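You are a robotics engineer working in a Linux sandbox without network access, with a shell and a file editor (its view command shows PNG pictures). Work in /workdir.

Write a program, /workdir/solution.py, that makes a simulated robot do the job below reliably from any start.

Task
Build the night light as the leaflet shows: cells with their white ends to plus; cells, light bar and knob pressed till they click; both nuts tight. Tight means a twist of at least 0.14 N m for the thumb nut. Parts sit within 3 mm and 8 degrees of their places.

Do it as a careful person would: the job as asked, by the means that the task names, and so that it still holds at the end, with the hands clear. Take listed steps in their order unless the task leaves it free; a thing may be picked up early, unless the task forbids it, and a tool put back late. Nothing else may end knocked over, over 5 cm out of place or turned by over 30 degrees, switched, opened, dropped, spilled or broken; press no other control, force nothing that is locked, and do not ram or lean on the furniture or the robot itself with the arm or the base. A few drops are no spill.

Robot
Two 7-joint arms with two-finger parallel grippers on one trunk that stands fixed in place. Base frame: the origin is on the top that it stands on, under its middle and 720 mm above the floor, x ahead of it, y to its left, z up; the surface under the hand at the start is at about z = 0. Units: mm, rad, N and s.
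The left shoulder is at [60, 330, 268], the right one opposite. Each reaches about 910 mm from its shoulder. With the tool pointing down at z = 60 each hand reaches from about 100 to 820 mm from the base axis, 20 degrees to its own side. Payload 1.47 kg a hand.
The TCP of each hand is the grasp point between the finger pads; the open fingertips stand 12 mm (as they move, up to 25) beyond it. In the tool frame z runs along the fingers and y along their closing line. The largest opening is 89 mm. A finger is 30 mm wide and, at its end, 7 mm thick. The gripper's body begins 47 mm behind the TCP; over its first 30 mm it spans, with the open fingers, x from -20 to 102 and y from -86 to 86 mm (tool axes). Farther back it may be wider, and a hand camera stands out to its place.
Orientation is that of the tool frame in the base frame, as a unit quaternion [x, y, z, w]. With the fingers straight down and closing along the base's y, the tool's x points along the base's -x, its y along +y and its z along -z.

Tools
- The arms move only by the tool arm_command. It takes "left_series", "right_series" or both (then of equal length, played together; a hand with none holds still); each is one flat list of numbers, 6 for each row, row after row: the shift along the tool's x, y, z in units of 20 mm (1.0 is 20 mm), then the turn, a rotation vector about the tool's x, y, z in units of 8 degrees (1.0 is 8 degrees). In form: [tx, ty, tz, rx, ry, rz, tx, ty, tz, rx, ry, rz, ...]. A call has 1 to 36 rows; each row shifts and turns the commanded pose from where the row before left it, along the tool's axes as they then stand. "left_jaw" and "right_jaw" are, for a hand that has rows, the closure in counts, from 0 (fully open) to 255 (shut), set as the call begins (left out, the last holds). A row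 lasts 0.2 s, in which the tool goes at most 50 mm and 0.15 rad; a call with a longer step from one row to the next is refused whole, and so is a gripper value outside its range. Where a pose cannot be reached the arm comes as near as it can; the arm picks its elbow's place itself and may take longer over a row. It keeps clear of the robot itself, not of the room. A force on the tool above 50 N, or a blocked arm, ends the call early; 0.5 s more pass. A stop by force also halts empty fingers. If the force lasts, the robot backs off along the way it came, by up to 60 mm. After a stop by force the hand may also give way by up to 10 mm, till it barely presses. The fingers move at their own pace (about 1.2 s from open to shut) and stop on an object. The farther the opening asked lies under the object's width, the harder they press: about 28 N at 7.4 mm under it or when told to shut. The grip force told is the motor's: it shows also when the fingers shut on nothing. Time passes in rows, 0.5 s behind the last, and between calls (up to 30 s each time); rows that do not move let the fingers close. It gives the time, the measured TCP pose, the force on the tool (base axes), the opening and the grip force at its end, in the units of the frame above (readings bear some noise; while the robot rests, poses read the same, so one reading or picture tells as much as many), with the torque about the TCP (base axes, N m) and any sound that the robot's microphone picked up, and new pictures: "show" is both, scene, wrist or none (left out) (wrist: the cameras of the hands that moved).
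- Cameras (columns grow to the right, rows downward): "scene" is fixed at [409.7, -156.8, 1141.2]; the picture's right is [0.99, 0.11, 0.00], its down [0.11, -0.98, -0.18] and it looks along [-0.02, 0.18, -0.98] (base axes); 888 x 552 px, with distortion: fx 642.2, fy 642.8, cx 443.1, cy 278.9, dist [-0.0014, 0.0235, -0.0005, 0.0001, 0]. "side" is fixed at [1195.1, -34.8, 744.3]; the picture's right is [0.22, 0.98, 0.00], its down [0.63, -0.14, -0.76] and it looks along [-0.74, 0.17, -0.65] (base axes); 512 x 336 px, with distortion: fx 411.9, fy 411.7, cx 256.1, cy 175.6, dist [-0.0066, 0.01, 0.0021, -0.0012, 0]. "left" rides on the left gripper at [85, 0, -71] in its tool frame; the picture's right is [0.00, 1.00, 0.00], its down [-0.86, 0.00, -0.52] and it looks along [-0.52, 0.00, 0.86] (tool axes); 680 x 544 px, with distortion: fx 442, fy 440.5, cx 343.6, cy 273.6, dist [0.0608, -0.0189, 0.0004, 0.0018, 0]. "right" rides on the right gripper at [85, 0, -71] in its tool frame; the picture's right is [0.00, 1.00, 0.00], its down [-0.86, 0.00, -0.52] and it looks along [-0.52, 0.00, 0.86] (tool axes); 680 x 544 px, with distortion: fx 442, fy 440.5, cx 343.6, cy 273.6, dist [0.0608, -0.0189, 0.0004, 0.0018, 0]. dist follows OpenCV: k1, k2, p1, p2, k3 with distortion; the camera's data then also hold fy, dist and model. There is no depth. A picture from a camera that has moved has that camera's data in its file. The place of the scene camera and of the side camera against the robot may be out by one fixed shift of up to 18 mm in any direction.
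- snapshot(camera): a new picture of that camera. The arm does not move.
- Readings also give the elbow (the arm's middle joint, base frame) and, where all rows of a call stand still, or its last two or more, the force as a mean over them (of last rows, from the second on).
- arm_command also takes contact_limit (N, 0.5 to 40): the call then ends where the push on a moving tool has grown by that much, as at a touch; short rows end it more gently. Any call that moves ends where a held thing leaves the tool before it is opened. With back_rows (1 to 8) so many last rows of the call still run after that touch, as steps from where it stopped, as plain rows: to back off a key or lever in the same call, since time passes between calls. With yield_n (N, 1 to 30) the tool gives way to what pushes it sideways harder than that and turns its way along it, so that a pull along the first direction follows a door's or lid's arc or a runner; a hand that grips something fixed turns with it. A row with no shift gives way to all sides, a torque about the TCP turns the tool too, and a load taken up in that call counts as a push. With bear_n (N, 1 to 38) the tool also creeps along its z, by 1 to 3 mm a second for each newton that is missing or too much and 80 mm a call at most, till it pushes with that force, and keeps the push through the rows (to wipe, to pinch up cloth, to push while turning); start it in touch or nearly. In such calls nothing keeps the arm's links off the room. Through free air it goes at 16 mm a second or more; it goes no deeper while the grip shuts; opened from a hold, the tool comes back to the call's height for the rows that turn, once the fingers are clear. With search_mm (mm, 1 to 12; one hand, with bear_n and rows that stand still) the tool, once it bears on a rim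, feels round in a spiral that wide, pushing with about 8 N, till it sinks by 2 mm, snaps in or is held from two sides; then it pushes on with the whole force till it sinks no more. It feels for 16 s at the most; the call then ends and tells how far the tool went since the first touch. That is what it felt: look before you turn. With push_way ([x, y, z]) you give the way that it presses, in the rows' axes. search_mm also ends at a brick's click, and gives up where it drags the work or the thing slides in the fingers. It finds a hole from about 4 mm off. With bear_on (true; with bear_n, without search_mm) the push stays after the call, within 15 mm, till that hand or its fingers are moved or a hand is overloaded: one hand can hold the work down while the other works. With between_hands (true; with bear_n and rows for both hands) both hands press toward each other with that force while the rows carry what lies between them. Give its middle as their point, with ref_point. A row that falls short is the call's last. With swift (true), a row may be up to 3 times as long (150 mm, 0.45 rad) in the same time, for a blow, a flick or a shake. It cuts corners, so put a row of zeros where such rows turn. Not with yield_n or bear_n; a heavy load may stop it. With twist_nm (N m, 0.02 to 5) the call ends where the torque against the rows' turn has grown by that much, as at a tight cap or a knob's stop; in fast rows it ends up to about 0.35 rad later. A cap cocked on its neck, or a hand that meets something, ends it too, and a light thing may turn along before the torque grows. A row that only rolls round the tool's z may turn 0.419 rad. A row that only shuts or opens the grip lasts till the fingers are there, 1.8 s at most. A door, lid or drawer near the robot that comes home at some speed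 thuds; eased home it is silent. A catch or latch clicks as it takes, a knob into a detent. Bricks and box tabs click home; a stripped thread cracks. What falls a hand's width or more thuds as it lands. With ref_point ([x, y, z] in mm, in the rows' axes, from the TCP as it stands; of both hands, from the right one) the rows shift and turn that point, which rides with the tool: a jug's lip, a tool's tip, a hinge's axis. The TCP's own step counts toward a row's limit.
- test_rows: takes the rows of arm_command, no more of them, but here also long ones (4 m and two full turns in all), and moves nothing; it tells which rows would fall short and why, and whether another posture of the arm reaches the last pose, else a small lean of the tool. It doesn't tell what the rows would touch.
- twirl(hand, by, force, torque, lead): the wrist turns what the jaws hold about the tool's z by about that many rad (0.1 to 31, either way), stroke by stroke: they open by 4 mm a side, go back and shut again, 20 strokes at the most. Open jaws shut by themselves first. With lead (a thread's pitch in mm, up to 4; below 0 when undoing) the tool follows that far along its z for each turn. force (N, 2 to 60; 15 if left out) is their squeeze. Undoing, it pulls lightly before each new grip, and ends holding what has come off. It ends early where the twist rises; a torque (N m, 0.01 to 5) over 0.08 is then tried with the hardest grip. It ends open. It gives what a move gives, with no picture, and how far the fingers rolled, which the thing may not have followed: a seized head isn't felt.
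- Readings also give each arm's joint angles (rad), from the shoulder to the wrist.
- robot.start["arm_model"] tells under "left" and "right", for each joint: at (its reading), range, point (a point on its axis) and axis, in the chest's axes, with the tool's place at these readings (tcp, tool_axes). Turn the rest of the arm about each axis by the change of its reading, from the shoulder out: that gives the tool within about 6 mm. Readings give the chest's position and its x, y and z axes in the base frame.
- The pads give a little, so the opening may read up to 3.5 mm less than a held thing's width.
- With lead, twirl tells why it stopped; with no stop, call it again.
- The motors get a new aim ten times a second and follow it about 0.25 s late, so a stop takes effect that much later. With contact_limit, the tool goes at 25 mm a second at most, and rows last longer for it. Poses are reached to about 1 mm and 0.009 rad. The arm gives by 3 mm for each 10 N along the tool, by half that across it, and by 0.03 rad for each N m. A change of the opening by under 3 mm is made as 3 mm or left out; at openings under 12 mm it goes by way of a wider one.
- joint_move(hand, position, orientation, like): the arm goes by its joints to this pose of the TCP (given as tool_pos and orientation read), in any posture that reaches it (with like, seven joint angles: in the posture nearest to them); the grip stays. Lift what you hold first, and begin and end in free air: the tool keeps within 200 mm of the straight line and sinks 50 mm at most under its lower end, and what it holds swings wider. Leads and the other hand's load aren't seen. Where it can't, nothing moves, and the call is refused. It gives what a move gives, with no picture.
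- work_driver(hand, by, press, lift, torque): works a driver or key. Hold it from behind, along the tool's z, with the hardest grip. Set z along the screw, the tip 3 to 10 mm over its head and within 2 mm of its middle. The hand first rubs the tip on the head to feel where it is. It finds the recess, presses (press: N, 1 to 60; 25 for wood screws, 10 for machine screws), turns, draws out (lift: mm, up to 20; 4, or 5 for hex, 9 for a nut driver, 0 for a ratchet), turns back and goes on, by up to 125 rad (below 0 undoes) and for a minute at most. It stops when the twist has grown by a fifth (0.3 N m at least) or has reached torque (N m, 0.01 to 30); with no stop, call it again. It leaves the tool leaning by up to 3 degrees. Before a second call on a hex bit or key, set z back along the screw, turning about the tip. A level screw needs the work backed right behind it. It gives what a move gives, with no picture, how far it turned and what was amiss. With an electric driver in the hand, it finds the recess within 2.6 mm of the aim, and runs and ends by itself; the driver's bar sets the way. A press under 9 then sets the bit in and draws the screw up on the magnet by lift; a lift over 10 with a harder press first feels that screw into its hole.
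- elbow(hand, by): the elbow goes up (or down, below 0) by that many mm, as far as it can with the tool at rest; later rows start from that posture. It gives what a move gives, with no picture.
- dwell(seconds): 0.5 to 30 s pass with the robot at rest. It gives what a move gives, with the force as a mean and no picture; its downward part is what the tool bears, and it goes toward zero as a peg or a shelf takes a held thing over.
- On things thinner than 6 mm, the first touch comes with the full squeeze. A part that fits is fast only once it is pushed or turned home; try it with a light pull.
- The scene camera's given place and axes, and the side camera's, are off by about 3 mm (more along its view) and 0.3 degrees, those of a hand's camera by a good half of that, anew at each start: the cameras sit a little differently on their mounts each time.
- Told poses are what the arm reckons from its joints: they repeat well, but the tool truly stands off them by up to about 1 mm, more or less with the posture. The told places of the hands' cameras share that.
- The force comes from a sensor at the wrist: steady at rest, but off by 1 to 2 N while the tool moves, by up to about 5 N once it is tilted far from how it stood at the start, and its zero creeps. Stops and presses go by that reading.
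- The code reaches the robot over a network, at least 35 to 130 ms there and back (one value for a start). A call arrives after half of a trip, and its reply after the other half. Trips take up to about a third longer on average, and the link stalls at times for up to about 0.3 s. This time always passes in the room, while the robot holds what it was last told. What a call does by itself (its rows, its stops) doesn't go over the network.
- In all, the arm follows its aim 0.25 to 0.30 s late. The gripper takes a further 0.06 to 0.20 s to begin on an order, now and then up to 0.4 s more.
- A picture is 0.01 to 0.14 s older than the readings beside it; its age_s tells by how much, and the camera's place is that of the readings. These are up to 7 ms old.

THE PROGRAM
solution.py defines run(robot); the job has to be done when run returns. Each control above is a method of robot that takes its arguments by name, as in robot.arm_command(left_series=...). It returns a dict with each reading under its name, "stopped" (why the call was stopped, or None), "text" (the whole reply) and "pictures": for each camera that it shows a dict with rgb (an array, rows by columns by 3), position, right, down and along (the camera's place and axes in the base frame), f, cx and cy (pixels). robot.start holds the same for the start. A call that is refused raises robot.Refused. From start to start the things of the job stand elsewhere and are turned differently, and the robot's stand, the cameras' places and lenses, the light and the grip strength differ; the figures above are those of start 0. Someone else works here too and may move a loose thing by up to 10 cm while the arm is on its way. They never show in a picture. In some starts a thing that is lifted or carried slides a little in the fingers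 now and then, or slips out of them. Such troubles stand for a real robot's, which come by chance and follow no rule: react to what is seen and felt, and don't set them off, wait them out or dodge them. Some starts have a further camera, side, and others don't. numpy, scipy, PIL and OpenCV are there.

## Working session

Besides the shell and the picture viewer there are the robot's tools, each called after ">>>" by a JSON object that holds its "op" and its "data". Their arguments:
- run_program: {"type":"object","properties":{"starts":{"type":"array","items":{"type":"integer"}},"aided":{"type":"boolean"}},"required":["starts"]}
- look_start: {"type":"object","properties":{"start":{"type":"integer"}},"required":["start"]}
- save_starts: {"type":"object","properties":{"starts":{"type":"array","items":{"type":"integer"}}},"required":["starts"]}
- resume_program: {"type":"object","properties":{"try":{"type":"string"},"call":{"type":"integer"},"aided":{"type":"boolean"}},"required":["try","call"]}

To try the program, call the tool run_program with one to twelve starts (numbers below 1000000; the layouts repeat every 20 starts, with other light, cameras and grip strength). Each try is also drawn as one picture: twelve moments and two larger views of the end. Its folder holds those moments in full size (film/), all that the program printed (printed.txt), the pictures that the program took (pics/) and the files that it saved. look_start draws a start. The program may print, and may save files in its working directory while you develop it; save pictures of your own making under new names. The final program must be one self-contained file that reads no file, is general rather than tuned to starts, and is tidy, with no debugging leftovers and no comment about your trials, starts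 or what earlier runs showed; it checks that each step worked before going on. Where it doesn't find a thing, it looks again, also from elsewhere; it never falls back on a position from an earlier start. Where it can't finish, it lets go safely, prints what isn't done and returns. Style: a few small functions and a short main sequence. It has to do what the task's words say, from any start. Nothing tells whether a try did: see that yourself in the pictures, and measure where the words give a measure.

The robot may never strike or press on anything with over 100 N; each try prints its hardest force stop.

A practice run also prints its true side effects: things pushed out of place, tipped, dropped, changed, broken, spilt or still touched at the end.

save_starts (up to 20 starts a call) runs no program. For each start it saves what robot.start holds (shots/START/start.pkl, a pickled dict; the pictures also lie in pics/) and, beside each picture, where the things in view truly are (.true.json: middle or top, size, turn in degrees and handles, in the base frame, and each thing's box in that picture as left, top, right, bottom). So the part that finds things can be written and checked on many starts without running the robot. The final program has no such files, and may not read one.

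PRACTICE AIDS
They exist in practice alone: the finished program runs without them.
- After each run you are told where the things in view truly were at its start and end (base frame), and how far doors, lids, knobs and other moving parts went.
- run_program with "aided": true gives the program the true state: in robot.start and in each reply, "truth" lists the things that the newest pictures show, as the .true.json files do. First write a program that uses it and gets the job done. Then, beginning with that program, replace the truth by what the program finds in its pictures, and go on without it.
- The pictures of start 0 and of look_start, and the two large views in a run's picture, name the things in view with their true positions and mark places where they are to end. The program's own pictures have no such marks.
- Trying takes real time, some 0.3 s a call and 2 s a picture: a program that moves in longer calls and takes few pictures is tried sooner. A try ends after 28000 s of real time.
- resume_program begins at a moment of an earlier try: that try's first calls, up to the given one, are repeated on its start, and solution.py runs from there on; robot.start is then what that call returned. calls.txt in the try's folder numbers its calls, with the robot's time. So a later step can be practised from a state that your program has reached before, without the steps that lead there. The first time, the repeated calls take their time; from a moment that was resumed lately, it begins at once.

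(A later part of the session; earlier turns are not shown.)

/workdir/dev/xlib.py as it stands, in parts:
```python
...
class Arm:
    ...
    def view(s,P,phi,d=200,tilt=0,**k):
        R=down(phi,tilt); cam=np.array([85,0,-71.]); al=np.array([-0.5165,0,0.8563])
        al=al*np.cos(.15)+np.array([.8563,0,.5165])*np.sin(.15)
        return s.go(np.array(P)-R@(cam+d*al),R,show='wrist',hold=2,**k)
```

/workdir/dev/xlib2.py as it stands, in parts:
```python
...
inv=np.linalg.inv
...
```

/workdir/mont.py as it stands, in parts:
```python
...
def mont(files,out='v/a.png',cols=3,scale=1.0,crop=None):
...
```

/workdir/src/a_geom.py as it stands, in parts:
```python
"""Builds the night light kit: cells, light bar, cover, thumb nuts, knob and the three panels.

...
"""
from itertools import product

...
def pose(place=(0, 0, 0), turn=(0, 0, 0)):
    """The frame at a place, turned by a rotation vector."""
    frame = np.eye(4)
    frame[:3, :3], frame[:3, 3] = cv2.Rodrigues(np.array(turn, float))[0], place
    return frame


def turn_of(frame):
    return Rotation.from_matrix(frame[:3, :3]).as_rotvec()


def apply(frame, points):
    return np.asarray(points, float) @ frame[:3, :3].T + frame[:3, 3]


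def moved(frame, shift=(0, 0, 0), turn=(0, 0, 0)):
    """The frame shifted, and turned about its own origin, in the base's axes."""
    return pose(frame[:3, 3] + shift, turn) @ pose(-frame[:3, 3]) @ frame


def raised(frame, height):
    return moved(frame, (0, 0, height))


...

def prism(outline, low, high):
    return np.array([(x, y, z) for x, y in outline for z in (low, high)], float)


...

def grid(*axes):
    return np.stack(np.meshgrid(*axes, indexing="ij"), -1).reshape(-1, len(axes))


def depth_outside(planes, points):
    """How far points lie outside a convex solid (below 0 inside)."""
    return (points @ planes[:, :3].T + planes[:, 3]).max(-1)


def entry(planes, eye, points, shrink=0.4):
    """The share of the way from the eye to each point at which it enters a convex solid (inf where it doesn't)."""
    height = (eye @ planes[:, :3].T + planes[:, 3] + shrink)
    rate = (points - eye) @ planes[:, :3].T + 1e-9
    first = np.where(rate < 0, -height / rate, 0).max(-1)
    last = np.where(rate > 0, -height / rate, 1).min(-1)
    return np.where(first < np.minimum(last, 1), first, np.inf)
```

View /workdir/v/a.png

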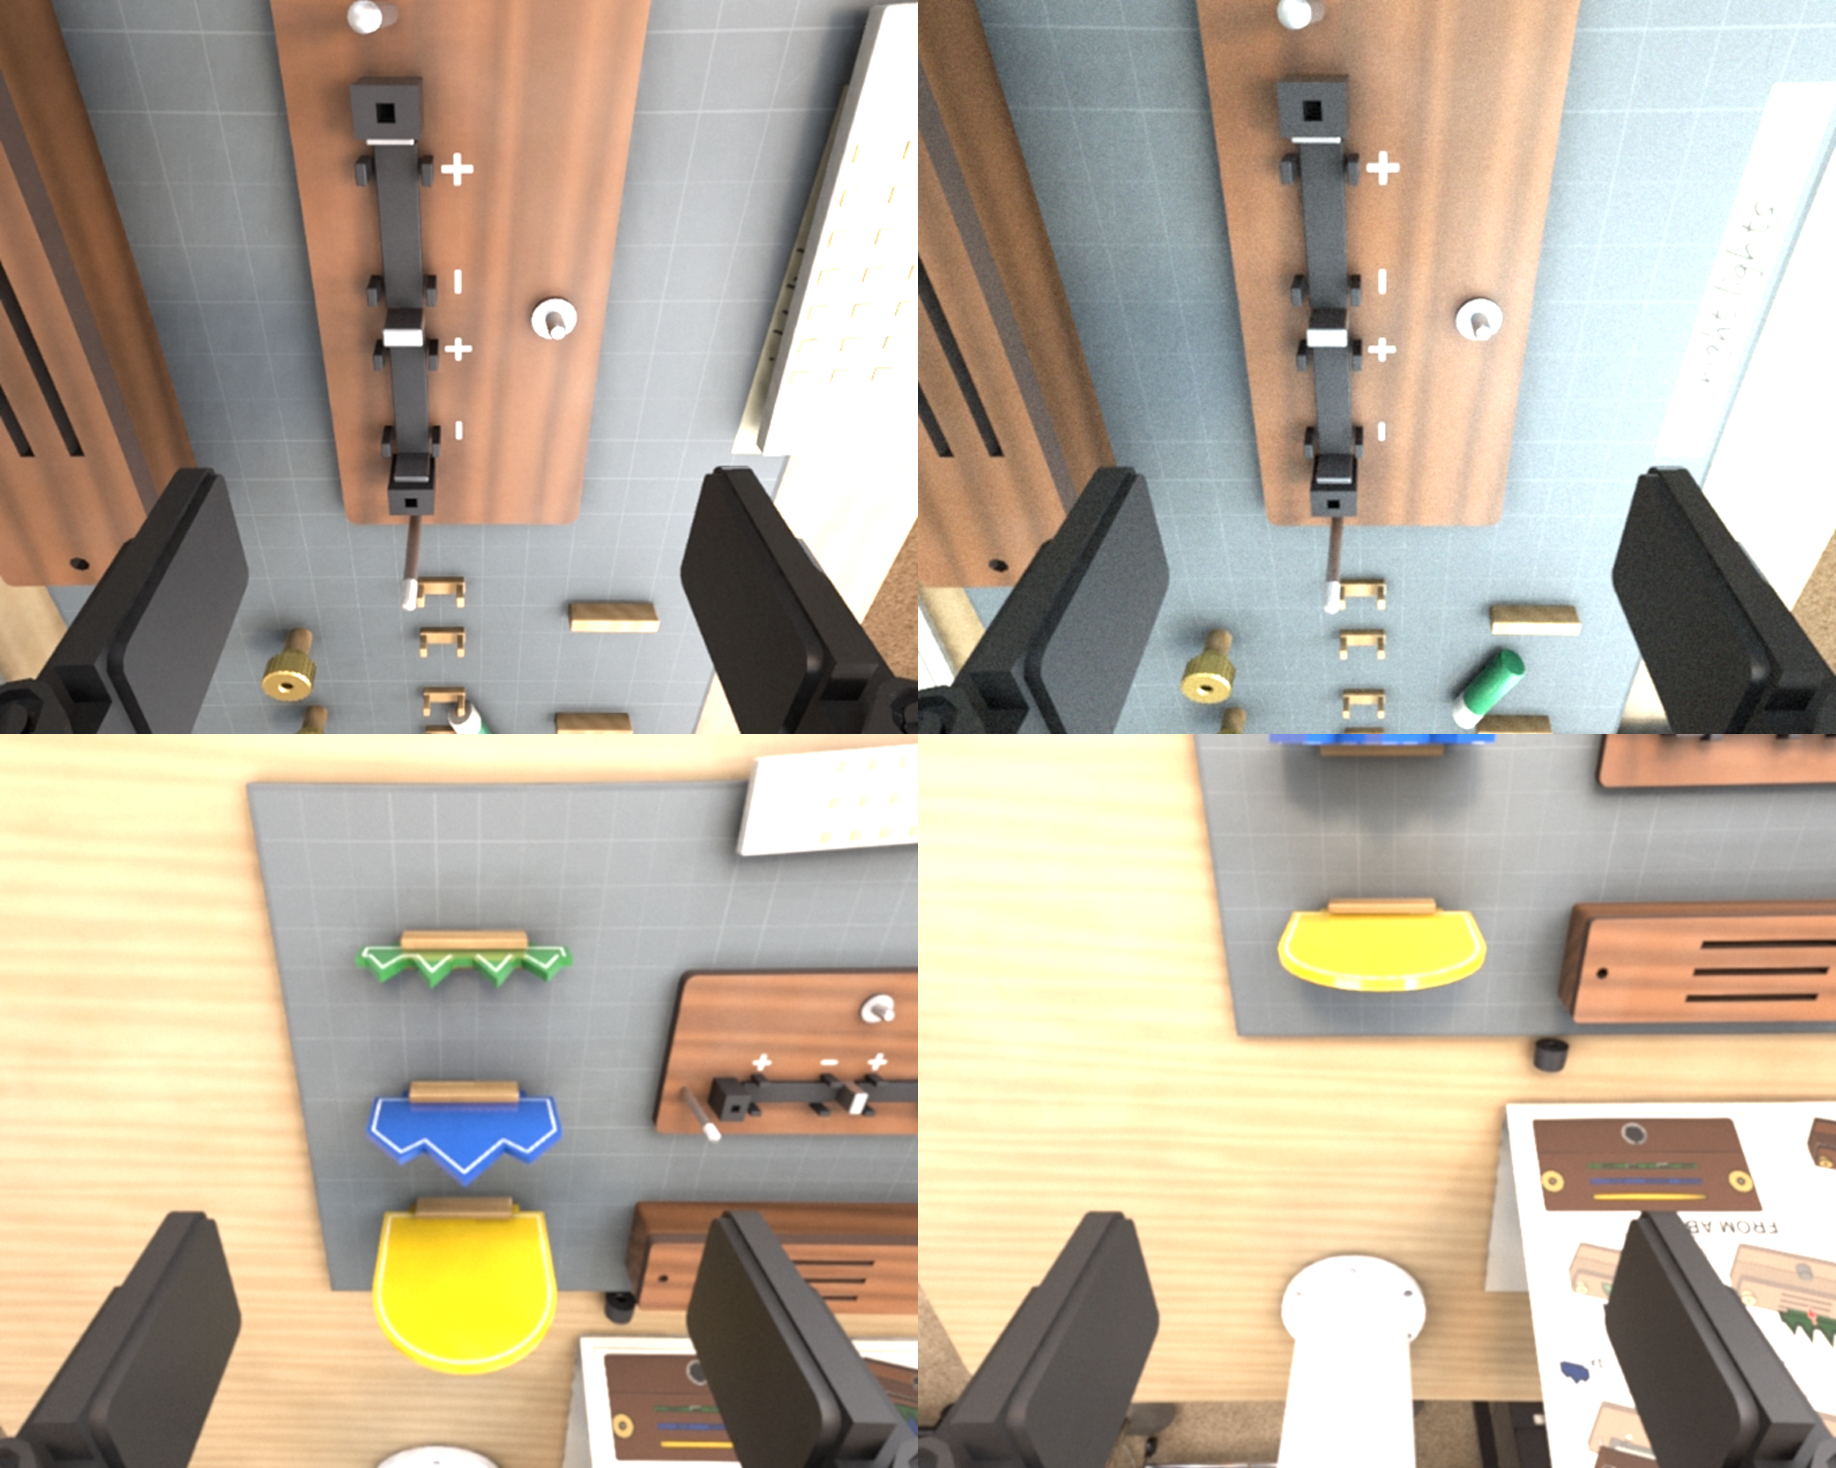

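```bash
cd /workdir; python - <<'E'
s=open('src/a_geom.py').read()
i=s.index('def prism(')
s=s[:i]+'''def grid(*axes):
    return np.stack(np.meshgrid(*axes, indexing="ij"), -1).reshape(-1, len(axes))


def prism(outline, low, high):
    return np.array([(x, y, z) for x, y in outline for z in (low, high)], float)


def block(length, width, low, high, x=0, y=0):
    return prism(grid((-0.5, 0.5), (-0.5, 0.5)) * (length, width) + (x, y), low, high)


def circle(radius, x=0, y=0, sides=20):
    angles = np.arange(sides) * 2 * pi / sides
    return np.column_stack([x + radius * np.cos(angles), y + radius * np.sin(angles)])


def drum(radius, low, high, x=0, y=0, sides=20):
    return prism(circle(radius, x, y, sides), low, high)


def rounded(length, width, radius):
    corners = grid((-1, 1), (-1, 1)) * (length / 2 - radius, width / 2 - radius)
    return np.vstack([circle(radius, x, y, 8) for x, y in corners])


def sheet(outline, back=-2, front=2):
    """A flat upright piece whose outline is given in x and z."""
    return prism(outline, back, front)[:, [0, 2, 1]]
'''
open('src/a_geom.py','w').write(s)
E
cat > src/b_things.py <<'E'


# ------------------------------------------------------------------------------------------------------------ things

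class Kind:
    """A shape made of convex solids, each with the shade that it shows (None where its outline is of no use).

    slices are the shades and heights by which it is searched for; rests are the frames in which it may lie, seen from
    an upright one on the same spot; play tells how far its height and its lean may differ from those.
    """

    def __init__(self, name, solids, step, slices=(), rests=(np.eye(4),), play=(0.01, 1e-4)):
        self.name, self.step, self.slices, self.rests, self.play = name, step, slices, rests, play
        hulls = [ConvexHull(corners) for _, corners in solids]
        faces = [np.unique(hull.equations.round(5), axis=0) for hull in hulls]
        self.planes = np.array([np.resize(planes, (max(map(len, faces)), 4)) for planes in faces])
        self.shades = np.array([str(shade) for shade, _ in solids])
        self.corners = [hull.points[hull.vertices] for hull in hulls]
        edges = [self.edge_points(hull) for hull in hulls]
        self.points, self.along, self.face_a, self.face_b = np.vstack(edges).transpose(1, 0, 2)
        self.point_shades = np.repeat(self.shades, [len(points) for points in edges])
        self.surface = np.vstack([self.points, *self.corners])
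        self.middle = (self.surface.min(0) + self.surface.max(0)) / 2
        self.radius = norm(self.surface - self.middle, axis=1).max()

    def edge_points(self, hull):
        """Points along a solid's edges, each with its edge's direction and the normals of the faces that meet there."""
        rows = []
        for face, side in product(range(len(hull.simplices)), range(3)):
            other = hull.neighbors[face, side]
            normals = hull.equations[[face, other], :3]
            start, end = hull.points[np.delete(hull.simplices[face], side)]
            length = norm(end - start)
            if face < other and normals[0] @ normals[1] < 0.9999 and length > 0.5:
                count = max(1, round(length / self.step))
                rows += [(start + (end - start) * (n + 0.5) / count, (end - start) / length, *normals)
                         for n in range(count)]
        return np.array(rows)

    def outside(self, points):
        """How far each point lies outside each solid (below 0 inside)."""
        return (np.tensordot(points, self.planes[..., :3], (1, 2)) + self.planes[..., 3]).max(-1)

    def crossed(self, eye, points, grown, which=slice(None)):
        """Whether the line from the eye to each point passes through one of the solids."""
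        planes = self.planes[which]
        height = planes[..., :3] @ eye + planes[..., 3] - grown
        rate = np.tensordot(points - eye, planes[..., :3], (1, 2)) + 1e-9
        share = -height / rate
        return (np.where(rate < 0, share, 0).max(-1) < np.minimum(np.where(rate > 0, share, 1).min(-1), 1)).any(-1)


class Thing:
    """A kind at a frame, with the views that it was last measured in."""

    def __init__(self, kind, frame, views=()):
        self.kind, self.frame, self.views = kind, frame, list(views)

    @property
    def middle(self):
        return apply(self.frame, self.kind.middle)

    def local(self, points):
        return (points - self.frame[:3, 3]) @ self.frame[:3, :3]


def tipped(angles, headings, height):
    """Frames leant by the angles toward so many headings, about a point at that height."""
    return [pose((0, 0, height + 3), (0, 0, 2 * pi * n / headings)) @ pose(turn=(0, angle, 0)) @ pose((0, 0, -height))
            for angle in angles for n in range(headings)]


def panel(name, shade, pieces, heights):
    solids = [(shade, sheet(piece)) for piece in [grid((-35, 35), (0, 8)), *pieces]]
    return Kind(name, solids, 3, [(shade, height) for height in heights], play=(0.3, 0.03))


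def peak(x, half, foot, top):
    return [(x - half, foot), (x + half, foot), (x, top)]


BOTH_WAYS = [np.eye(4), pose(turn=(0, 0, pi))]
ON_SIDE = [2, 0, 1]
BOARD_TOP = 10
STAND_PLACES = [(205, -90), (205, -5), (205, 80)]

BOARD = Kind("board", [
    ("grey", block(600, 320, 0, BOARD_TOP)),
    ("white", block(130, 18, 10, 10.05, 0, -141)),
    *[("wood", block(7, 22, 10, 27, x, -20)) for x in (-262, -228, -197, -163)],
    *[("wood", block(8, 40, 10, 20, x, -100)) for x in (-250, -160)],
    *[(None, drum(4, 10, 22, x, 50, 8)) for x in (-245, -180)],
    *[("wood", block(60, 5, 10, 22, x, y + side)) for x, y in STAND_PLACES for side in (-4.8, 4.8)],
], 8, [("grey", 10)], BOTH_WAYS)

LEAFLET = Kind("leaflet", [
    ("paper", prism([(-96, 0), (96, 0), (37, 265)], -210, 210)[:, ON_SIDE]),
], 10, [("paper", 30), ("paper", 130)], BOTH_WAYS)

BASE = Kind("base", [
    ("wood", prism(rounded(190, 94, 4), 0, 10)),
    ("dark", block(116, 12, 10, 14, 0, 18)),
    *[("dark", block(14, 16, 10, 30, x, 18)) for x in (-64, 64)],
    (None, block(6, 12, 10, 28, 0, 18)),
    *[(None, block(6, 20, 10, 25, x, 18)) for x in (-46.5, -12.5, 12.5, 46.5)],
    *[(None, drum(2.5, 10, 58, x, 18, 8)) for x in (-84, 84)],
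    ("white", drum(7, 10, 13, 0, -30)),
    (None, drum(3, 13, 22, 0, -30, 8)),
    *[("white", block(8.7, 1.9, 10.3, 10.4, x, 1)) for x in (-46.5, -12.5, 12.5, 46.5)],
    *[("white", block(1.9, 8.7, 10.3, 10.4, x, 1)) for x in (-12.5, 46.5)],
], 3, [("wood", 10), ("dark", 14)], BOTH_WAYS)

COVER = Kind("cover", [
    ("wood", np.vstack([prism(rounded(190, 58, 3), 0, 34), prism(rounded(190, 52, 3), 34, 38)])),
    *[("dark", block(70.6, 4.3, 37.95, 38.05, 0, y)) for y in (-15, 0, 15)],
    *[("dark", drum(3.15, 37.95, 38.05, x, 0, 12)) for x in (-84, 84)],
], 3, [("wood", 37), ("dark", 38)], play=(0.3, 0.01))

BAR = Kind("light bar", [
    ("white", block(140, 36, 7, 13)),
    *[(None, block(4, 4, 0, 7, x)) for x in (-64, 64)],
    *[("yellow", block(5.2, 5.2, 13, 14.2, x, y)) for x, y in grid(np.arange(-36, 37, 12), (-13, 0, 13))],
], 3, [("white", 13)], [np.eye(4), *tipped([0.3], 4, 10)], (8, 0.3))

CELL = Kind("cell", [
    ("green", drum(6.9, -24.5, 12.2, 0, 6.9, 16)[:, ON_SIDE]),
    ("white", drum(6.9, 12.2, 24.5, 0, 6.9, 16)[:, ON_SIDE]),
], 2, [("green", 7), ("white", 7)], [np.eye(4), *tipped([0.25], 2, 7)], (8, 0.3))

KNOB = Kind("knob", [
    ("dark", np.vstack([drum(10.5, 0, 15), drum(9.5, 15, 15.8)])),
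    ("black", drum(3.3, -0.05, 0.05, sides=12)),
], 2, [("dark", 8)], [np.eye(4), *tipped([0.6], 4, 8), *tipped([pi / 2], 8, 8)], (5, 0.25))

NUT = Kind("thumb nut", [
    ("yellow", drum(10.8, 6, 14)),
    (None, drum(7, 0, 6, sides=10)),
    ("dark", drum(2.9, 13.95, 14.05, sides=12)),
], 2, [("yellow", 12)], [pose((0, 0, 12)), np.eye(4)], (3, 0.02))

PANELS = [
    panel("forest panel", "green", [grid((-50, 50), (8, 27)), *[peak(x, 11, 27, top) for x, top in (
        (-35, 50), (-13.5, 56), (13.5, 56), (35, 50))]], (15, 25)),
    panel("mountain panel", "blue", [grid((-50, 50), (8, 43)), peak(0, 26, 43, 83), *[
        [(50 * side, 43), (30.5 * side, 65), (8 * side, 43)] for side in (-1, 1)]], (20, 40)),
    panel("sun panel", "yellow", [np.vstack([grid((-50, 50), (8,)), circle(50, 0, 66, 48)])], (30, 70)),
]

ROOM = Kind("table and robot", [
    (None, block(4000, 4000, -100, 0)),
    *[(None, drum(68, 0, 200, 60, y, 12)) for y in (-330, 330)],
    (None, drum(62, 0, 400, sides=12)),
], 500)


def tip_reach(gap):
    """How far the fingertips stand beyond the TCP at this opening."""
    return np.sqrt(55 ** 2 - ((gap - 17.5) / 2) ** 2) - 29.7


@lru_cache(None)
def hand_kind(gap):
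    """The gripper and its camera at this opening, in the tool frame."""
    tip, half = tip_reach(gap), gap / 2
    finger = [("dark", sheet(rounded(30, 38, 4) + (0, tip - 19), half, half + 7)),
              (None, block(16, 5.5, tip - 38, tip - 6, 0, half + 9.75)),
              (None, np.vstack([block(26, 20, tip - 38, tip - 38, 0, half + 10),
                                block(30, half + 42, -80, tip - 60, 0, half / 2 + 21)]))]
    body = [block(58, 100, -160, -47, 8.5), block(72, 36, -105, -53, 66), block(40, 80, -125, -83, -38),
            drum(50, -260, -160, sides=12)]
    return Kind("hand", [(shade, corners * (1, side, 1)) for shade, corners in finger for side in (-1, 1)]
                + [(None, corners) for corners in body], 3)
E
cat > src/c_vision.py <<'E'


# ------------------------------------------------------------------------------------------------------------ vision

SHADES = {  # each is higher on a thing of that colour than around it
    "white": lambda r, g, b: np.minimum(np.minimum(r, g), b),
    "paper": lambda r, g, b: 1.5 * b - r / 2,
    "dark": lambda r, g, b: -(r + g + b) / 3,
    "black": lambda r, g, b: -(r + g + b),
    "grey": lambda r, g, b: b - r,
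    "blue": lambda r, g, b: b - r,
    "wood": lambda r, g, b: r - (g + b) / 2,
    "green": lambda r, g, b: g - r,
    "yellow": lambda r, g, b: 0.6 * (r + g - b),
}


class View:
    """A picture of a hand's camera, with the camera's frame and the hand that shows in it."""

    def __init__(self, picture, frame, hand):
        self.rgb, self.frame, self.hand, self.shades = picture["rgb"], frame, hand, {}
        self.eye, self.focus = frame[:3, 3], picture["f"]
        self.lens = np.array([[picture["f"], 0, picture["cx"]], [0, picture["fy"], picture["cy"]], [0, 0, 1]])
        self.distortion = np.array(picture["dist"], float)

    def shade(self, name):
        """The picture in one shade, freed of distortion."""
        if name not in self.shades:
            image = cv2.GaussianBlur(SHADES[name](*cv2.split(self.rgb.astype(np.float32))), (0, 0), 0.6)
            maps = cv2.initUndistortRectifyMap(self.lens, self.distortion, None, self.lens, image.shape[::-1], 5)
            self.shades[name] = cv2.remap(image, *maps, cv2.INTER_CUBIC, borderValue=np.nan)
        return self.shades[name]

    def project(self, points):
        """The pixels of points, and their depths."""
        scaled = (points - self.eye) @ self.frame[:3, :3] @ self.lens.T
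        return scaled[..., :2] / np.maximum(scaled[..., 2:], 1), scaled[..., 2]

    def shows(self, points, border=0):
        pixels, depths = self.project(points)
        return (depths > 20) & ((pixels > border) & (pixels < np.array(self.rgb.shape[1::-1]) - border)).all(-1)


def sample(image, pixels):
    return cv2.remap(image, pixels.astype(np.float32), None, cv2.INTER_LINEAR, borderValue=np.nan)


def in_line(view, thing, other):
    """Whether the other thing may cover this one in the view, or show right behind it."""
    rays = np.array([thing.middle, other.middle]) - view.eye
    ranges = norm(rays, axis=1)
    widths = np.arcsin(np.minimum(np.array([thing.kind.radius, other.kind.radius]) / ranges, 1))
    return widths[1] > 1.5 or np.arccos(np.clip(rays[0] @ rays[1] / ranges.prod(), -1, 1)) < widths.sum()


def outline(view, thing, others):
    """The thing's edge points that stand out in the view, with the outward normal across the line of sight at each."""
    kind, eye = thing.kind, thing.local(view.eye)
    rays = kind.points - eye
    on_rim = ((kind.face_a * rays).sum(1) > 0) != ((kind.face_b * rays).sum(1) > 0)
    index = np.flatnonzero(on_rim & (kind.point_shades != "None") & view.shows(apply(thing.frame, kind.points), 12))
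    rays = rays[index] / norm(rays[index], axis=1)[:, None]
    normals = np.cross(rays, kind.along[index])
    lengthwise = norm(normals, axis=1)
    normals *= (np.sign((normals * (kind.face_a + kind.face_b)[index]).sum(1)) / (lengthwise + 1e-9))[:, None]
    points, rays, normals = apply(thing.frame, kind.points[index]), *(np.array([rays, normals]) @ thing.frame[:3, :3].T)
    clear, shades = lengthwise > 0.3, kind.point_shades[index]
    for other in [thing, *(other for other in others if in_line(view, thing, other))]:
        eye, grown = other.local(view.eye), 1 if other is view.hand else -0.3
        clear &= ~other.kind.crossed(eye, other.local(points - 2 * rays), grown)
        for shade in set(shades) & set(other.kind.shades):
            chosen = shades == shade
            behind = other.local((points + 1.2 * normals + 150 * rays)[chosen])
            clear[chosen] &= ~other.kind.crossed(eye, behind, 0, other.kind.shades == shade)
    return index[clear], points[clear], normals[clear]


def find_edges(view, thing, others, reach):
    """For each outline point, the plane through the eye and the nearest edge of its shade, within reach mm.

    Rows hold the point in the thing's frame, the plane, the edge's strength (0 to 1) and the size of a pixel there.
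    """
    index, points, normals = outline(view, thing, others)
    if not len(index):
        return np.zeros((0, 9))
    pixels, depths = view.project(points)
    across = (normals @ view.frame[:3, :3])[:, :2]
    across /= norm(across, axis=1)[:, None]
    span = max(2.0, reach * view.focus / np.median(depths))
    offsets = np.arange(-np.ceil(span) - 1.5, np.ceil(span) + 1.6, 0.5)
    profiles, shades = np.zeros((len(index), len(offsets))), thing.kind.point_shades[index]
    for shade in set(shades):
        chosen = shades == shade
        profiles[chosen] = sample(view.shade(shade), pixels[chosen, None] + offsets[:, None] * across[chosen, None])
    falls, offsets = np.nan_to_num(profiles[:, :-4] - profiles[:, 4:]), offsets[2:-2]
    best = 1 + (falls * np.exp(-0.5 * (offsets / span) ** 2))[:, 1:-1].argmax(1)
    before, fall, after = np.take_along_axis(falls, best[:, None] + (-1, 0, 1), 1).T
    offset = offsets[best] + 0.5 * np.clip((before - after) / np.minimum(2 * (before - 2 * fall + after), -1e-6), -1, 1)
    strength = np.clip((fall - 3) / 12, 0, 1) * (fall >= np.maximum(before, after) - 0.5)
    lines = np.column_stack([across, -(across * pixels).sum(1) - offset]) @ view.lens @ view.frame[:3, :3].T
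    lines /= norm(lines, axis=1)[:, None]
    return np.column_stack([thing.kind.points[index], lines, -lines @ view.eye, strength, depths / view.focus])


def stiffness(shifts, turns, frame=np.eye(4)):
    """The weight of a belief about a frame, from how far it may be off along and about the axes of a frame."""
    axes = np.kron(np.eye(2), frame[:3, :3])
    return axes @ np.diag(1 / np.square([*shifts, *turns])) @ axes.T


def fit(kind, guess, belief, views, others, reaches=(3, 1.5, 0.8)):
    """The frame near the guess at which the kind's outline lies on edges, and the share of the outline that does."""
    frame = guess
    for reach in reaches:
        edges = np.vstack([find_edges(view, Thing(kind, frame), [*others, *view.hand], reach) for view in views])
        normals, strength, noise = edges[:, 3:6], edges[:, 7], np.hypot(0.6 * edges[:, 8], 0.2)
        for _ in range(4):
            points = apply(frame, edges[:, :3])
            misses = (points * normals).sum(1) + edges[:, 6]
            weights = strength / (1 + (misses / np.maximum(reach / 2, noise)) ** 2) ** 2 / (3 * noise) ** 2
            rates = np.hstack([normals, np.cross(points - frame[:3, 3], normals)])
            drift = np.r_[(frame - guess)[:3, 3], turn_of(frame @ inv(guess))]
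            step = np.linalg.solve(belief + rates.T * weights @ rates, -belief @ drift - rates.T @ (weights * misses))
            frame = moved(frame, step[:3], step[3:])
    return frame, (strength * np.exp(-0.25 * (misses / noise) ** 2)).sum() / (len(edges) + 5)


def top_view(views, shade, places, masks):
    """The shade at these places, as a mean over the views that show them, and where any does."""
    layers = np.array([sample(view.shade(shade) + mask, view.project(places)[0]) for view, mask in zip(views, masks)])
    counts = np.isfinite(layers).sum(0)
    return (np.nansum(layers, 0) / np.maximum(counts, 1)).astype(np.float32), np.float32(counts > 0)


def mask_of(view, kind, others):
    """An image that is NaN where the view shows the robot, or a known thing that could be taken for the kind."""
    mask = np.zeros(view.rgb.shape[:2], np.float32)
    for other in [*others, *view.hand]:
        for shade, corners in zip(other.kind.shades, other.kind.corners):
            pixels, depths = view.project(apply(other.frame, corners))
            if depths.min() > 5 and (shade == kind.slices[0][0] or other.kind.name in ("hand", "leaflet", ROOM.name)):
                hull = cv2.convexHull(np.int32(pixels))
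                cv2.polylines(cv2.fillConvexPoly(mask, hull, np.nan), [hull], True, np.nan, 5)
    return mask


def likely_places(kind, views, others, count):
    """The upright frames at which the kind's colours differ most from what lies around them, the best first."""
    step, masks = kind.step, [mask_of(view, kind, others) for view in views]
    xs, ys = np.arange(40, 800, step), np.arange(-480, 480, step)
    patch = np.arange(-(kind.radius // step + 6), kind.radius // step + 7) * step
    yaws = np.linspace(0, 2 * pi, 1 if kind in (KNOB, NUT) else 48, endpoint=False)
    scores = np.zeros((len(yaws), len(xs), len(ys)), np.float32)
    for shade, height in kind.slices:
        places = grid(xs, ys, [height + kind.rests[0][2, 3] + 7]).reshape(len(xs), len(ys), 3)
        image, seen = top_view(views, shade, places, masks)
        outside = kind.outside(grid(patch, patch, [height]))[:, kind.shades == shade].min(1).reshape(len(patch), -1)
        for score, yaw in zip(scores, yaws):
            spin = cv2.getRotationMatrix2D((len(patch) // 2,) * 2, np.degrees(yaw), 1)
            means = []
            for part in (outside < 0.1, (outside > step) & (outside < 4 * step)):
                kernel = cv2.warpAffine(np.float32(part / part.sum()), spin, part.shape)
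                total, cover = (cv2.filter2D(layer, -1, kernel, borderType=0) for layer in (image, seen))
                means.append(np.where(cover > 0.3, total / np.maximum(cover, 0.3), np.nan))
            score += np.sqrt(np.nan_to_num(means[0] - means[1]).clip(0))
    best, found = scores.max(0), []
    for _ in range(count):
        row, column = np.unravel_index(best.argmax(), best.shape)
        found.append(pose((xs[row], ys[column], 0), (0, 0, yaws[scores[:, row, column].argmax()])))
        cv2.circle(best, (int(column), int(row)), 5, 0, -1)
    return found
E
sed -i 's/^from itertools import product/from functools import lru_cache\nfrom itertools import product/' src/a_geom.py
sed -i 's/grown = other.local(view.eye), 1 if other is view.hand else -0.3/grown = other.local(view.eye), 1 if other in view.hand else -0.3/' src/c_vision.py
cat > dev/off.py <<'E'
"""offline helpers: load the program's pieces and the saved pictures"""
import sys,json,glob,re,time,os
sys.path.insert(0,'/workdir')
exec(compile(''.join(open(f).read() for f in sorted(glob.glob('/workdir/src/*.py'))),'all','exec'),globals())
from mont import mont
CAM=np.eye(4); s_=0.517; c_=np.sqrt(1-s_**2)
CAM[:3,:3]=np.column_stack([(0,1,0),(-c_,0,-s_),(-s_,0,c_)]); CAM[:3,3]=(85,0,-70.5)
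def rundir(r): return glob.glob(f'/workdir/runs/{r:03d}_*')[0] if isinstance(r,int) else '/workdir/runs/'+r
def pic(r,name):
    d=rundir(r); j=json.load(open(f'{d}/pics/{name}.json')); j['rgb']=cv2.imread(f'{d}/pics/{name}.png')[:,:,::-1].copy(); return j
def mkview(r,name,gap=89,shift=(0,0,0)):
    j=pic(r,name); F=np.eye(4); F[:3,:3]=Rotation.from_matrix(np.column_stack([j['right'],j['down'],j['along']])).as_matrix(); F[:3,3]=j['position']
    tool=F@inv(CAM); v=View(j,moved(F,tool[:3,:3]@shift),[Thing(hand_kind(gap),tool)]); v.name=name; v.tool=tool; return v
def shots(s):
    tags=[l.split('[')[0][5:].strip() for l in open(f'/workdir/runs/008_start{s}/printed.txt') if l.startswith('SHOT')]
    p=sorted(f.split('/')[-1][:-4] for f in glob.glob(f'/workdir/runs/008_start{s}/pics/*.png') if not f.split('/')[-1].startswith('000'))
    return list(zip(tags,p))
def truths(r,names):
    out={}
    for n in names:
        for t in json.load(open(f'{rundir(r)}/pics/{n}.true.json'))['things']: out[(t['name'],tuple(np.round(np.array(t['centre'])/8)))]=t
    return list(out.values())
def draw(v,things,sc=1.5,gain=1.0,only=None):
    im=cv2.undistort(v.rgb[:,:,::-1],v.lens,v.distortion); im=cv2.convertScaleAbs(cv2.resize(im,None,fx=sc,fy=sc,interpolation=cv2.INTER_CUBIC),alpha=gain)
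    for t in (only or things):
        i,p,n=outline(v,t,[o for o in list(things)+list(v.hand) if o is not t])
        for q in (v.project(p)[0]+.5)*sc-.5: cv2.circle(im,(int(round(q[0]*8)),int(round(q[1]*8))),6,(255,0,255),-1,cv2.LINE_AA,3)
    return im
def yaw_of(F): return np.degrees(np.arctan2(F[1,0],F[0,0]))
def tilt_of(F): return np.degrees(np.arccos(np.clip(F[2,2],-1,1)))
STARTS=(41,42,45,46,48,50,51,54,55,57)
E
cat > dev/t1.py <<'E'
from off import *
NAMES={'board':'board','leaflet':'leaflet','base':'light base','cover':'cover','light bar':'bar','cell':'cell','knob':'knob','thumb nut':'nut'}
def find(kind,views,things,count=5):
    best=[]
    for rank,P in enumerate(likely_places(kind,views,things,count)):
        z=0 if kind in (BOARD,LEAFLET) else 10 if things[1].kind.outside(things[1].local(P[None,:3,3]+(0,0,5)))[0,0]<0 else 0
        for R in kind.rests:
            G=raised(P,z)@R
            F,s=fit(kind,G,stiffness((20,20,kind.play[0]),(kind.play[1],kind.play[1],.3)),views,things,(2*kind.step,kind.step,1.5))
            best.append((s,rank,F))
    best.sort(key=lambda b:-b[0]); return best
if __name__=='__main__':
  for s in map(int,sys.argv[1:]):
    r=f'008_start{s}'; names=[p for t,p in shots(s)[:6]]; views=[mkview(r,n) for n in names]; T=truths(r,names)
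    things=[Thing(ROOM,np.eye(4))]; print('==',s)
    for kind in (BOARD,LEAFLET,BASE,COVER,*PANELS,BAR,NUT,NUT,CELL,CELL,KNOB):
        t0=time.time(); b=find(kind,views,things); sc,rank,F=b[0]; th=Thing(kind,F); things.append(th)
        other=max([x[0] for x in b if norm(Thing(kind,x[2]).middle-th.middle)>15]+[0])
        c=[t for t in T if NAMES.get(kind.name,kind.name) in t['name']]
        t=min(c,key=lambda t:norm(t['centre']-th.middle)) if c else None
        print(f'{kind.name:14s} s {sc:.2f} next {other:.2f} rank {rank} {time.time()-t0:.1f}s yaw {yaw_of(F):.0f} tilt {tilt_of(F):.0f}',*( [(th.middle-t['centre']).round(1),t['yaw'],t['tilt']] if t else [th.middle.round()]))
    mont([draw(v,things[1:]+v.hand,1.35) for v in (views[0],views[2],views[3],views[4])],cols=2)
E
cd dev && mkdir -p v && ln -sfn /workdir/v /workdir/dev/v 2>/dev/null; cd /workdir; rm -rf dev/v; PYTHONPATH=dev python dev/t1.py 41
```

```text
Traceback (most recent call last):
  File "/workdir/dev/t1.py", line 1, in <module>
    from off import *
  File "/workdir/dev/off.py", line 4, in <module>
    exec(compile(''.join(open(f).read() for f in sorted(glob.glob('/workdir/src/*.py'))),'all','exec'),globals())
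    ~~~~^^^^^^^^^^^^^^^^^^^^^^^^^^^^^^^^^^^^^^^^^^^^^^^^^^^^^^^^^^^^^^^^^^^^^^^^^^^^^^^^^^^^^^^^^^^^^^^^^^^^^^^^^
  File "all", line 10, in <module>
    d=rundir(r); j=json.load(open(f'{d}/pics/{name}.json')); j['rgb']=cv2.imread(f'{d}/pics/{name}.png')[:,:,::-1].copy(); return j
    ^^^^^^
ModuleNotFoundError: No module named 'cv2'
```

```bash
cd /workdir; echo $PYTHONPATH; python dev/t1.py 41
```

```text
  File "/workdir/dev/t1.py", line 14, in <module>
    r=f'008_start{s}'; names=[p for t,p in shots(s)[:6]]; views=[mkview(r,n) for n in names]; T=truths(r,names)
                                                                                                ~~~~~~^^^^^^^^^
  File "/workdir/dev/off.py", line 21, in truths
    for t in json.load(open(f'{rundir(r)}/pics/{n}.true.json'))['things']: out[(t['name'],tuple(np.round(np.array(t['centre'])/8)))]=t
                       ~~~~^^^^^^^^^^^^^^^^^^^^^^^^^^^^^^^^^^^
FileNotFoundError: [Errno 2] No such file or directory: '/workdir/runs/008_start41/pics/009_right.true.json'
```

```bash
cd /workdir; ls runs/008_start41 runs/008_start41/pics | head -30; cat runs/008_start41/pics/009_right.json; ls shots/1/pics; cat shots/1/pics/000_scene.true.json | head -c 600
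```

```text
runs/008_start41:
calls.txt
film
film.png
pics
printed.txt
solution.py

runs/008_start41/pics:
000_left.json
000_left.png
000_right.json
000_right.png
000_scene.json
000_scene.png
000_side.json
000_side.png
009_right.json
009_right.png
010_right.json
010_right.png
011_right.json
011_right.png
015_left.json
015_left.png
017_left.json
017_left.png
018_left.json
018_left.png
024_right.json
{"position": [266.6, -129.8, 534.2], "right": [0.0009, -1.0, -0.0025], "down": [-1.0, -0.0009, 0.0052], "along": [-0.0052, 0.0025, -1.0], "f": 442.0, "cx": 343.6, "cy": 273.6, "fy": 440.5, "dist": [0.0608, -0.0189, 0.0004, 0.0018, 0], "model": "radial", "age_s": 0.098}000_left.json
000_left.png
000_left.true.json
000_right.json
000_right.png
000_right.true.json
000_scene.json
000_scene.png
000_scene.true.json
000_side.json
000_side.png
000_side.true.json
{"time_s": 0.0, "things": [{"name": "slotted cover", "centre": [413.0, 87.0, 29.0], "size": [190.0, 58.0, 38.0], "yaw": -100.0, "tilt": 0, "foot_top_z": [10.0, 48.0], "box": [464, 321, 602, 414]}, {"name": "forest panel", "centre": [580.0, 305.0, 38.0], "size": [100.0, 4.0, 56.0], "yaw": 90.0, "tilt": 0, "foot_top_z": [10.0, 66.0], "box": [547, 448, 648, 533]}, {"name": "mountain panel", "centre": [495.0, 305.0, 52.0], "size": [100.0, 4.0, 83.0], "yaw": 90.0, "tilt": 0, "foot_top_z": [10.0, 94.0], "box": [602, 396, 703, 492]}, {"name": "sun panel", "centre": [408.0, 305.0, 68.0], "size": [100.
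```

```bash
cd /workdir; python - <<'E'
s=open('dev/off.py').read()
a=s.index('def truths'); b=s.index('def draw')
s=s[:a]+'''def truths(s):
    out={}
    for f in glob.glob(f'/workdir/shots/{s%20}/pics/*.true.json')+glob.glob(f'/workdir/shots/{s%20+20}/pics/*.true.json'):
        for t in json.load(open(f))['things']: out[(t['name'],tuple(t['centre']))]=t
    return list(out.values())
'''+s[b:]
open('dev/off.py','w').write(s)
E
sed -i 's/T=truths(r,names)/T=truths(s)/' dev/t1.py; python dev/t1.py 41
```

```text
== 41
board          s 0.00 next 0.00 rank 0 0.4s yaw 0 tilt 0 [-4.5e+02 -5.8e+02 -5.0e-01] 90.0 0
leaflet        s 0.00 next 0.00 rank 0 0.4s yaw 0 tilt 0 [-132.  -468.    -0.5] 94.0 0
base           s 0.00 next 0.00 rank 0 1.5s yaw 0 tilt 0 [-480. -580.    0.] 90.0 0
cover          s 0.00 next 0.00 rank 0 1.2s yaw 0 tilt 0 [-373. -567.    0.] -100.0 0
forest panel   s 0.00 next 0.00 rank 0 1.7s yaw 0 tilt 0 [-540. -785.    0.] 90.0 0
mountain panel s 0.00 next 0.00 rank 0 1.9s yaw 0 tilt 0 [-4.55e+02 -7.85e+02 -5.00e-01] 90.0 0
sun panel      s 0.00 next 0.00 rank 0 1.4s yaw 0 tilt 0 [-368. -785.    0.] 90.0 1
light bar      s 0.00 next 0.00 rank 0 1.3s yaw 0 tilt 0 [-511.  -429.    -3.9] 162.0 1
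thumb nut      s 0.00 next 0.00 rank 0 0.2s yaw 0 tilt 0 [-400. -335.    0.] 90.0 0
thumb nut      s 0.00 next 0.00 rank 0 0.2s yaw 0 tilt 0 [-400. -335.    0.] 90.0 0
cell           s 0.00 next 0.00 rank 0 2.9s yaw 0 tilt 0 [-437.  -238.     9.9] 126.0 18
cell           s 0.00 next 0.00 rank 0 2.9s yaw 0 tilt 0 [-437.  -238.     9.9] 126.0 18
knob           s 0.00 next 0.00 rank 0 1.2s yaw 0 tilt 0 [-2.91e+02 -3.77e+02 -1.00e-01] 8.0 0
```

View /workdir/v/a.png

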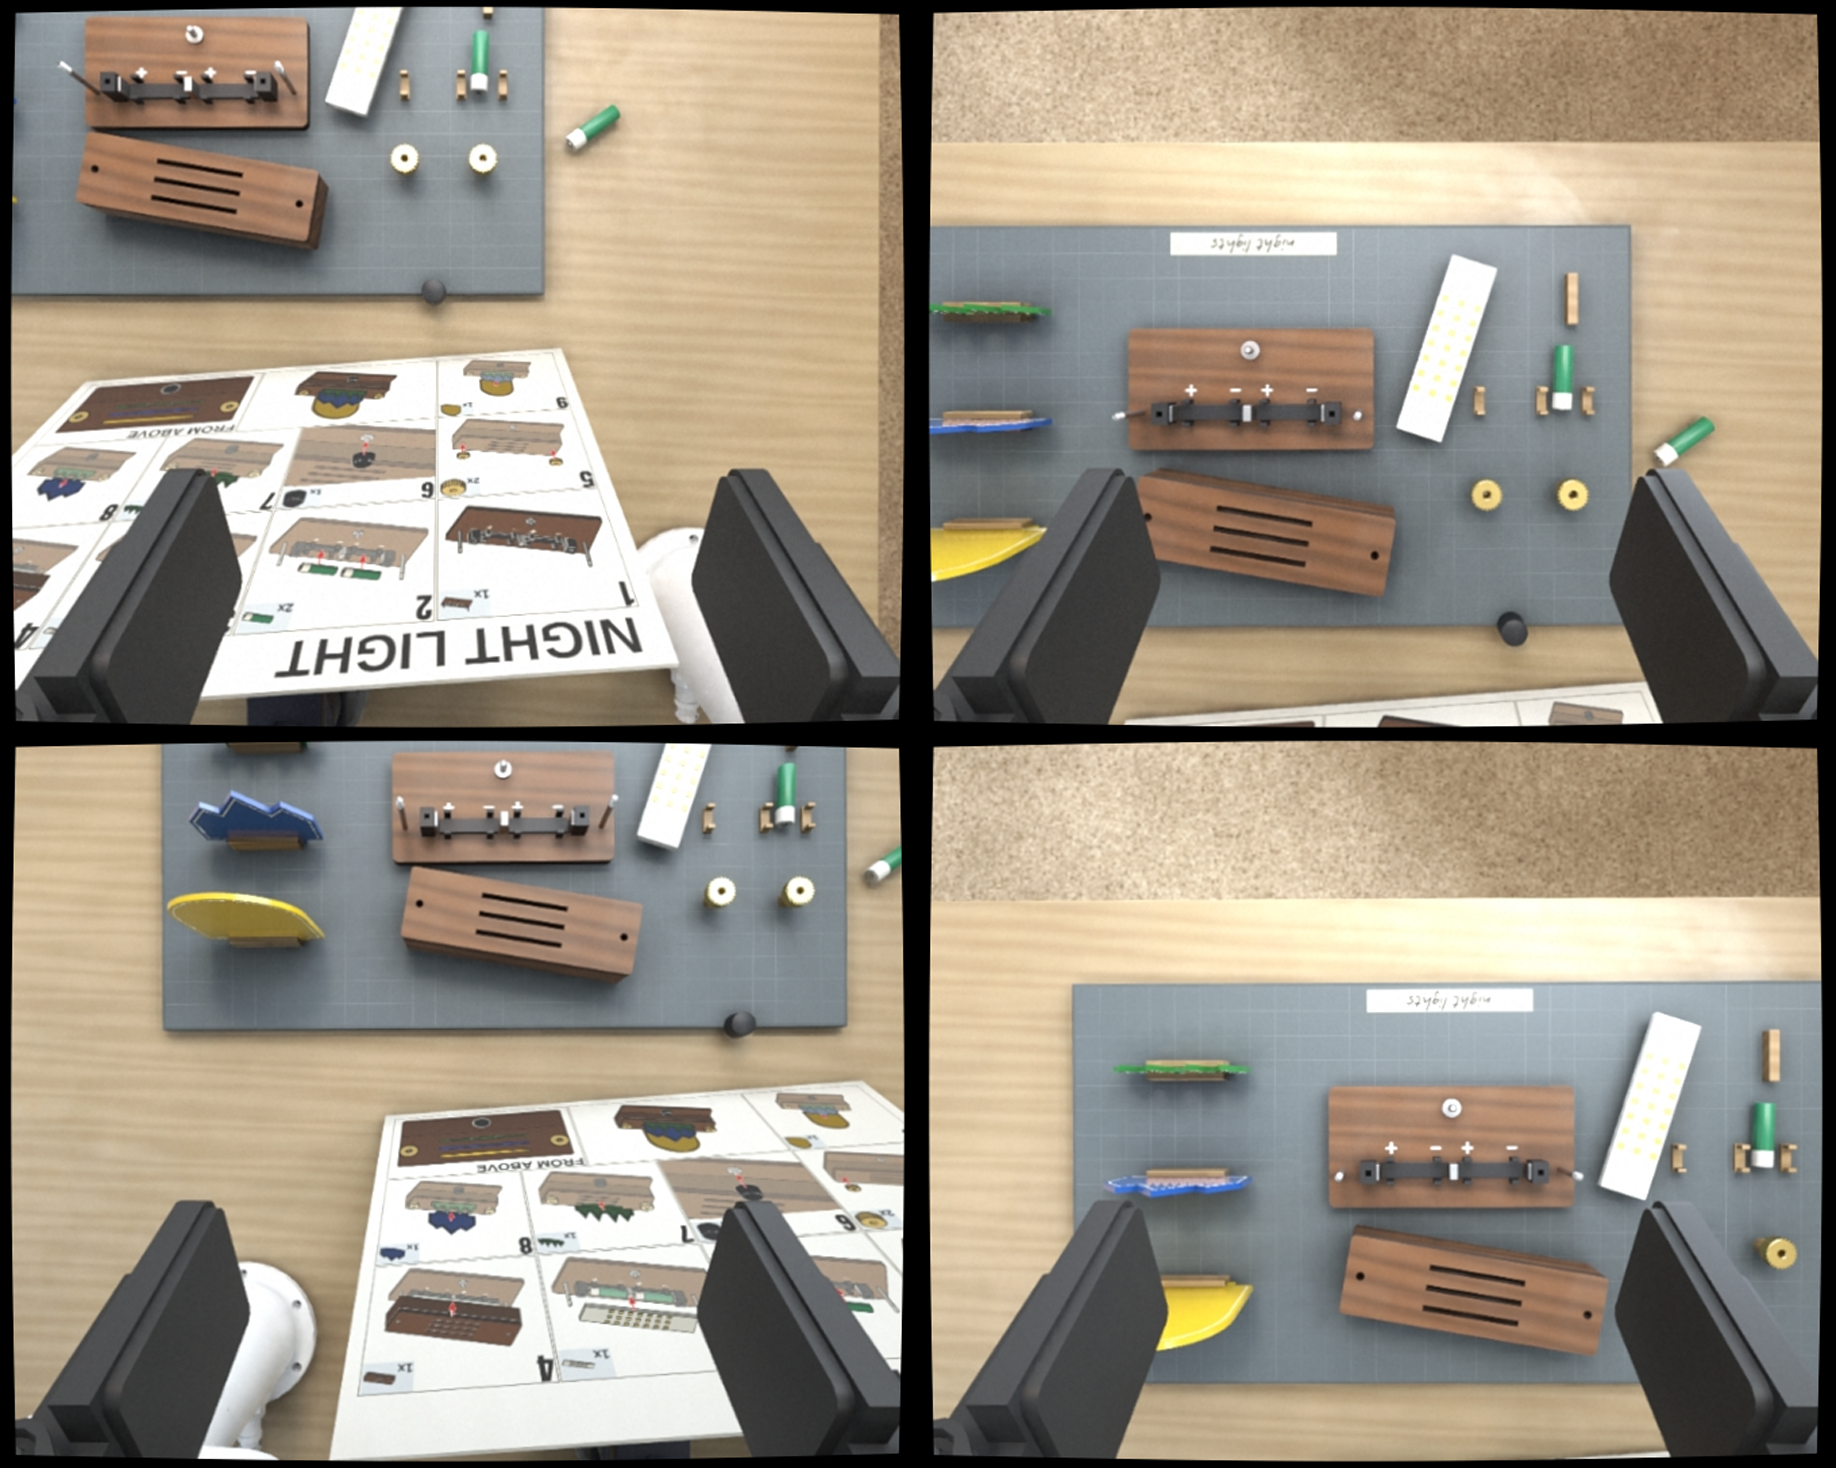

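```bash
cd /workdir; python - <<'E'
s=open('src/b_things.py').read()
s=s.replace('''ROOM = Kind("table and robot", [
    (None, block(4000, 4000, -100, 0)),
    *[(None, drum(68, 0, 200, 60, y, 12)) for y in (-330, 330)],
    (None, drum(62, 0, 400, sides=12)),
], 500)''','''TABLE = Kind("table", [(None, block(4000, 4000, -100, 0))], 4000)
STAND = Kind("robot", [(None, drum(68, 0, top, x, y, 12)) for x, y, top in ((60, -330, 200), (60, 330, 200), (0, 0, 400))], 20)''')
s=s.replace('''        share = -height / rate
        return (np.where(rate < 0, share, 0).max(-1) < np.minimum(np.where(rate > 0, share, 1).min(-1), 1)).any(-1)''','''        share = -height / rate
        enters, leaves = np.where(rate < 0, share, 0).max(-1), np.where(rate > 0, share, 1).min(-1)
        return ((enters > 0) & (enters < np.minimum(leaves, 1))).any(-1)''')
open('src/b_things.py','w').write(s)
s=open('src/c_vision.py').read()
s=s.replace('("hand", "leaflet", ROOM.name)','("hand", "leaflet", "robot")')
open('src/c_vision.py','w').write(s)
E
sed -i 's/Thing(ROOM/Thing(STAND/' dev/t1.py; python dev/t1.py 41
```

```text
== 41
board          s 0.35 next 0.24 rank 0 0.7s yaw 90 tilt 0 [ 0.8 -0.4 -0.5] 90.0 0
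leaflet        s 0.27 next 0.27 rank 1 0.5s yaw 90 tilt 0 [453.2  29.3  -0.5] 94.0 0
base           s 0.45 next 0.13 rank 0 1.7s yaw 90 tilt 0 [ 0.2 -1.9  0. ] 90.0 0
cover          s 0.48 next 0.33 rank 0 1.4s yaw -100 tilt 0 [0.5 1.  0.4] -100.0 0
forest panel   s 0.67 next 0.65 rank 1 1.9s yaw 90 tilt 1 [ 1.   6.2 -0. ] 90.0 0
mountain panel s 0.42 next 0.40 rank 0 2.1s yaw 93 tilt 3 [-3.6 12.2 -0.5] 90.0 0
sun panel      s 0.54 next 0.52 rank 1 1.6s yaw 91 tilt 1 [172.1 -25.4  -0. ] 90.0 1
light bar      s 0.44 next 0.14 rank 0 2.4s yaw -18 tilt 2 [1.1 0.2 5.6] 162.0 1
thumb nut      s 0.38 next 0.35 rank 0 0.2s yaw 0 tilt 0 [ 0.8 -1.6  2.3] 90.0 0
thumb nut      s 0.35 next 0.30 rank 0 0.2s yaw 1 tilt 0 [ 0.6 -1.6  2.7] 90.0 0
cell           s 0.50 next 0.31 rank 0 3.0s yaw 126 tilt 4 [1.  0.2 4.1] 126.0 18
cell           s 0.31 next 0.26 rank 3 3.0s yaw 89 tilt 12 [-481.5  269.6   -7. ] 178.0 0
knob           s 0.51 next 0.46 rank 1 0.9s yaw 172 tilt 96 [-258.2  293.7   -7.8] 8.0 0
```

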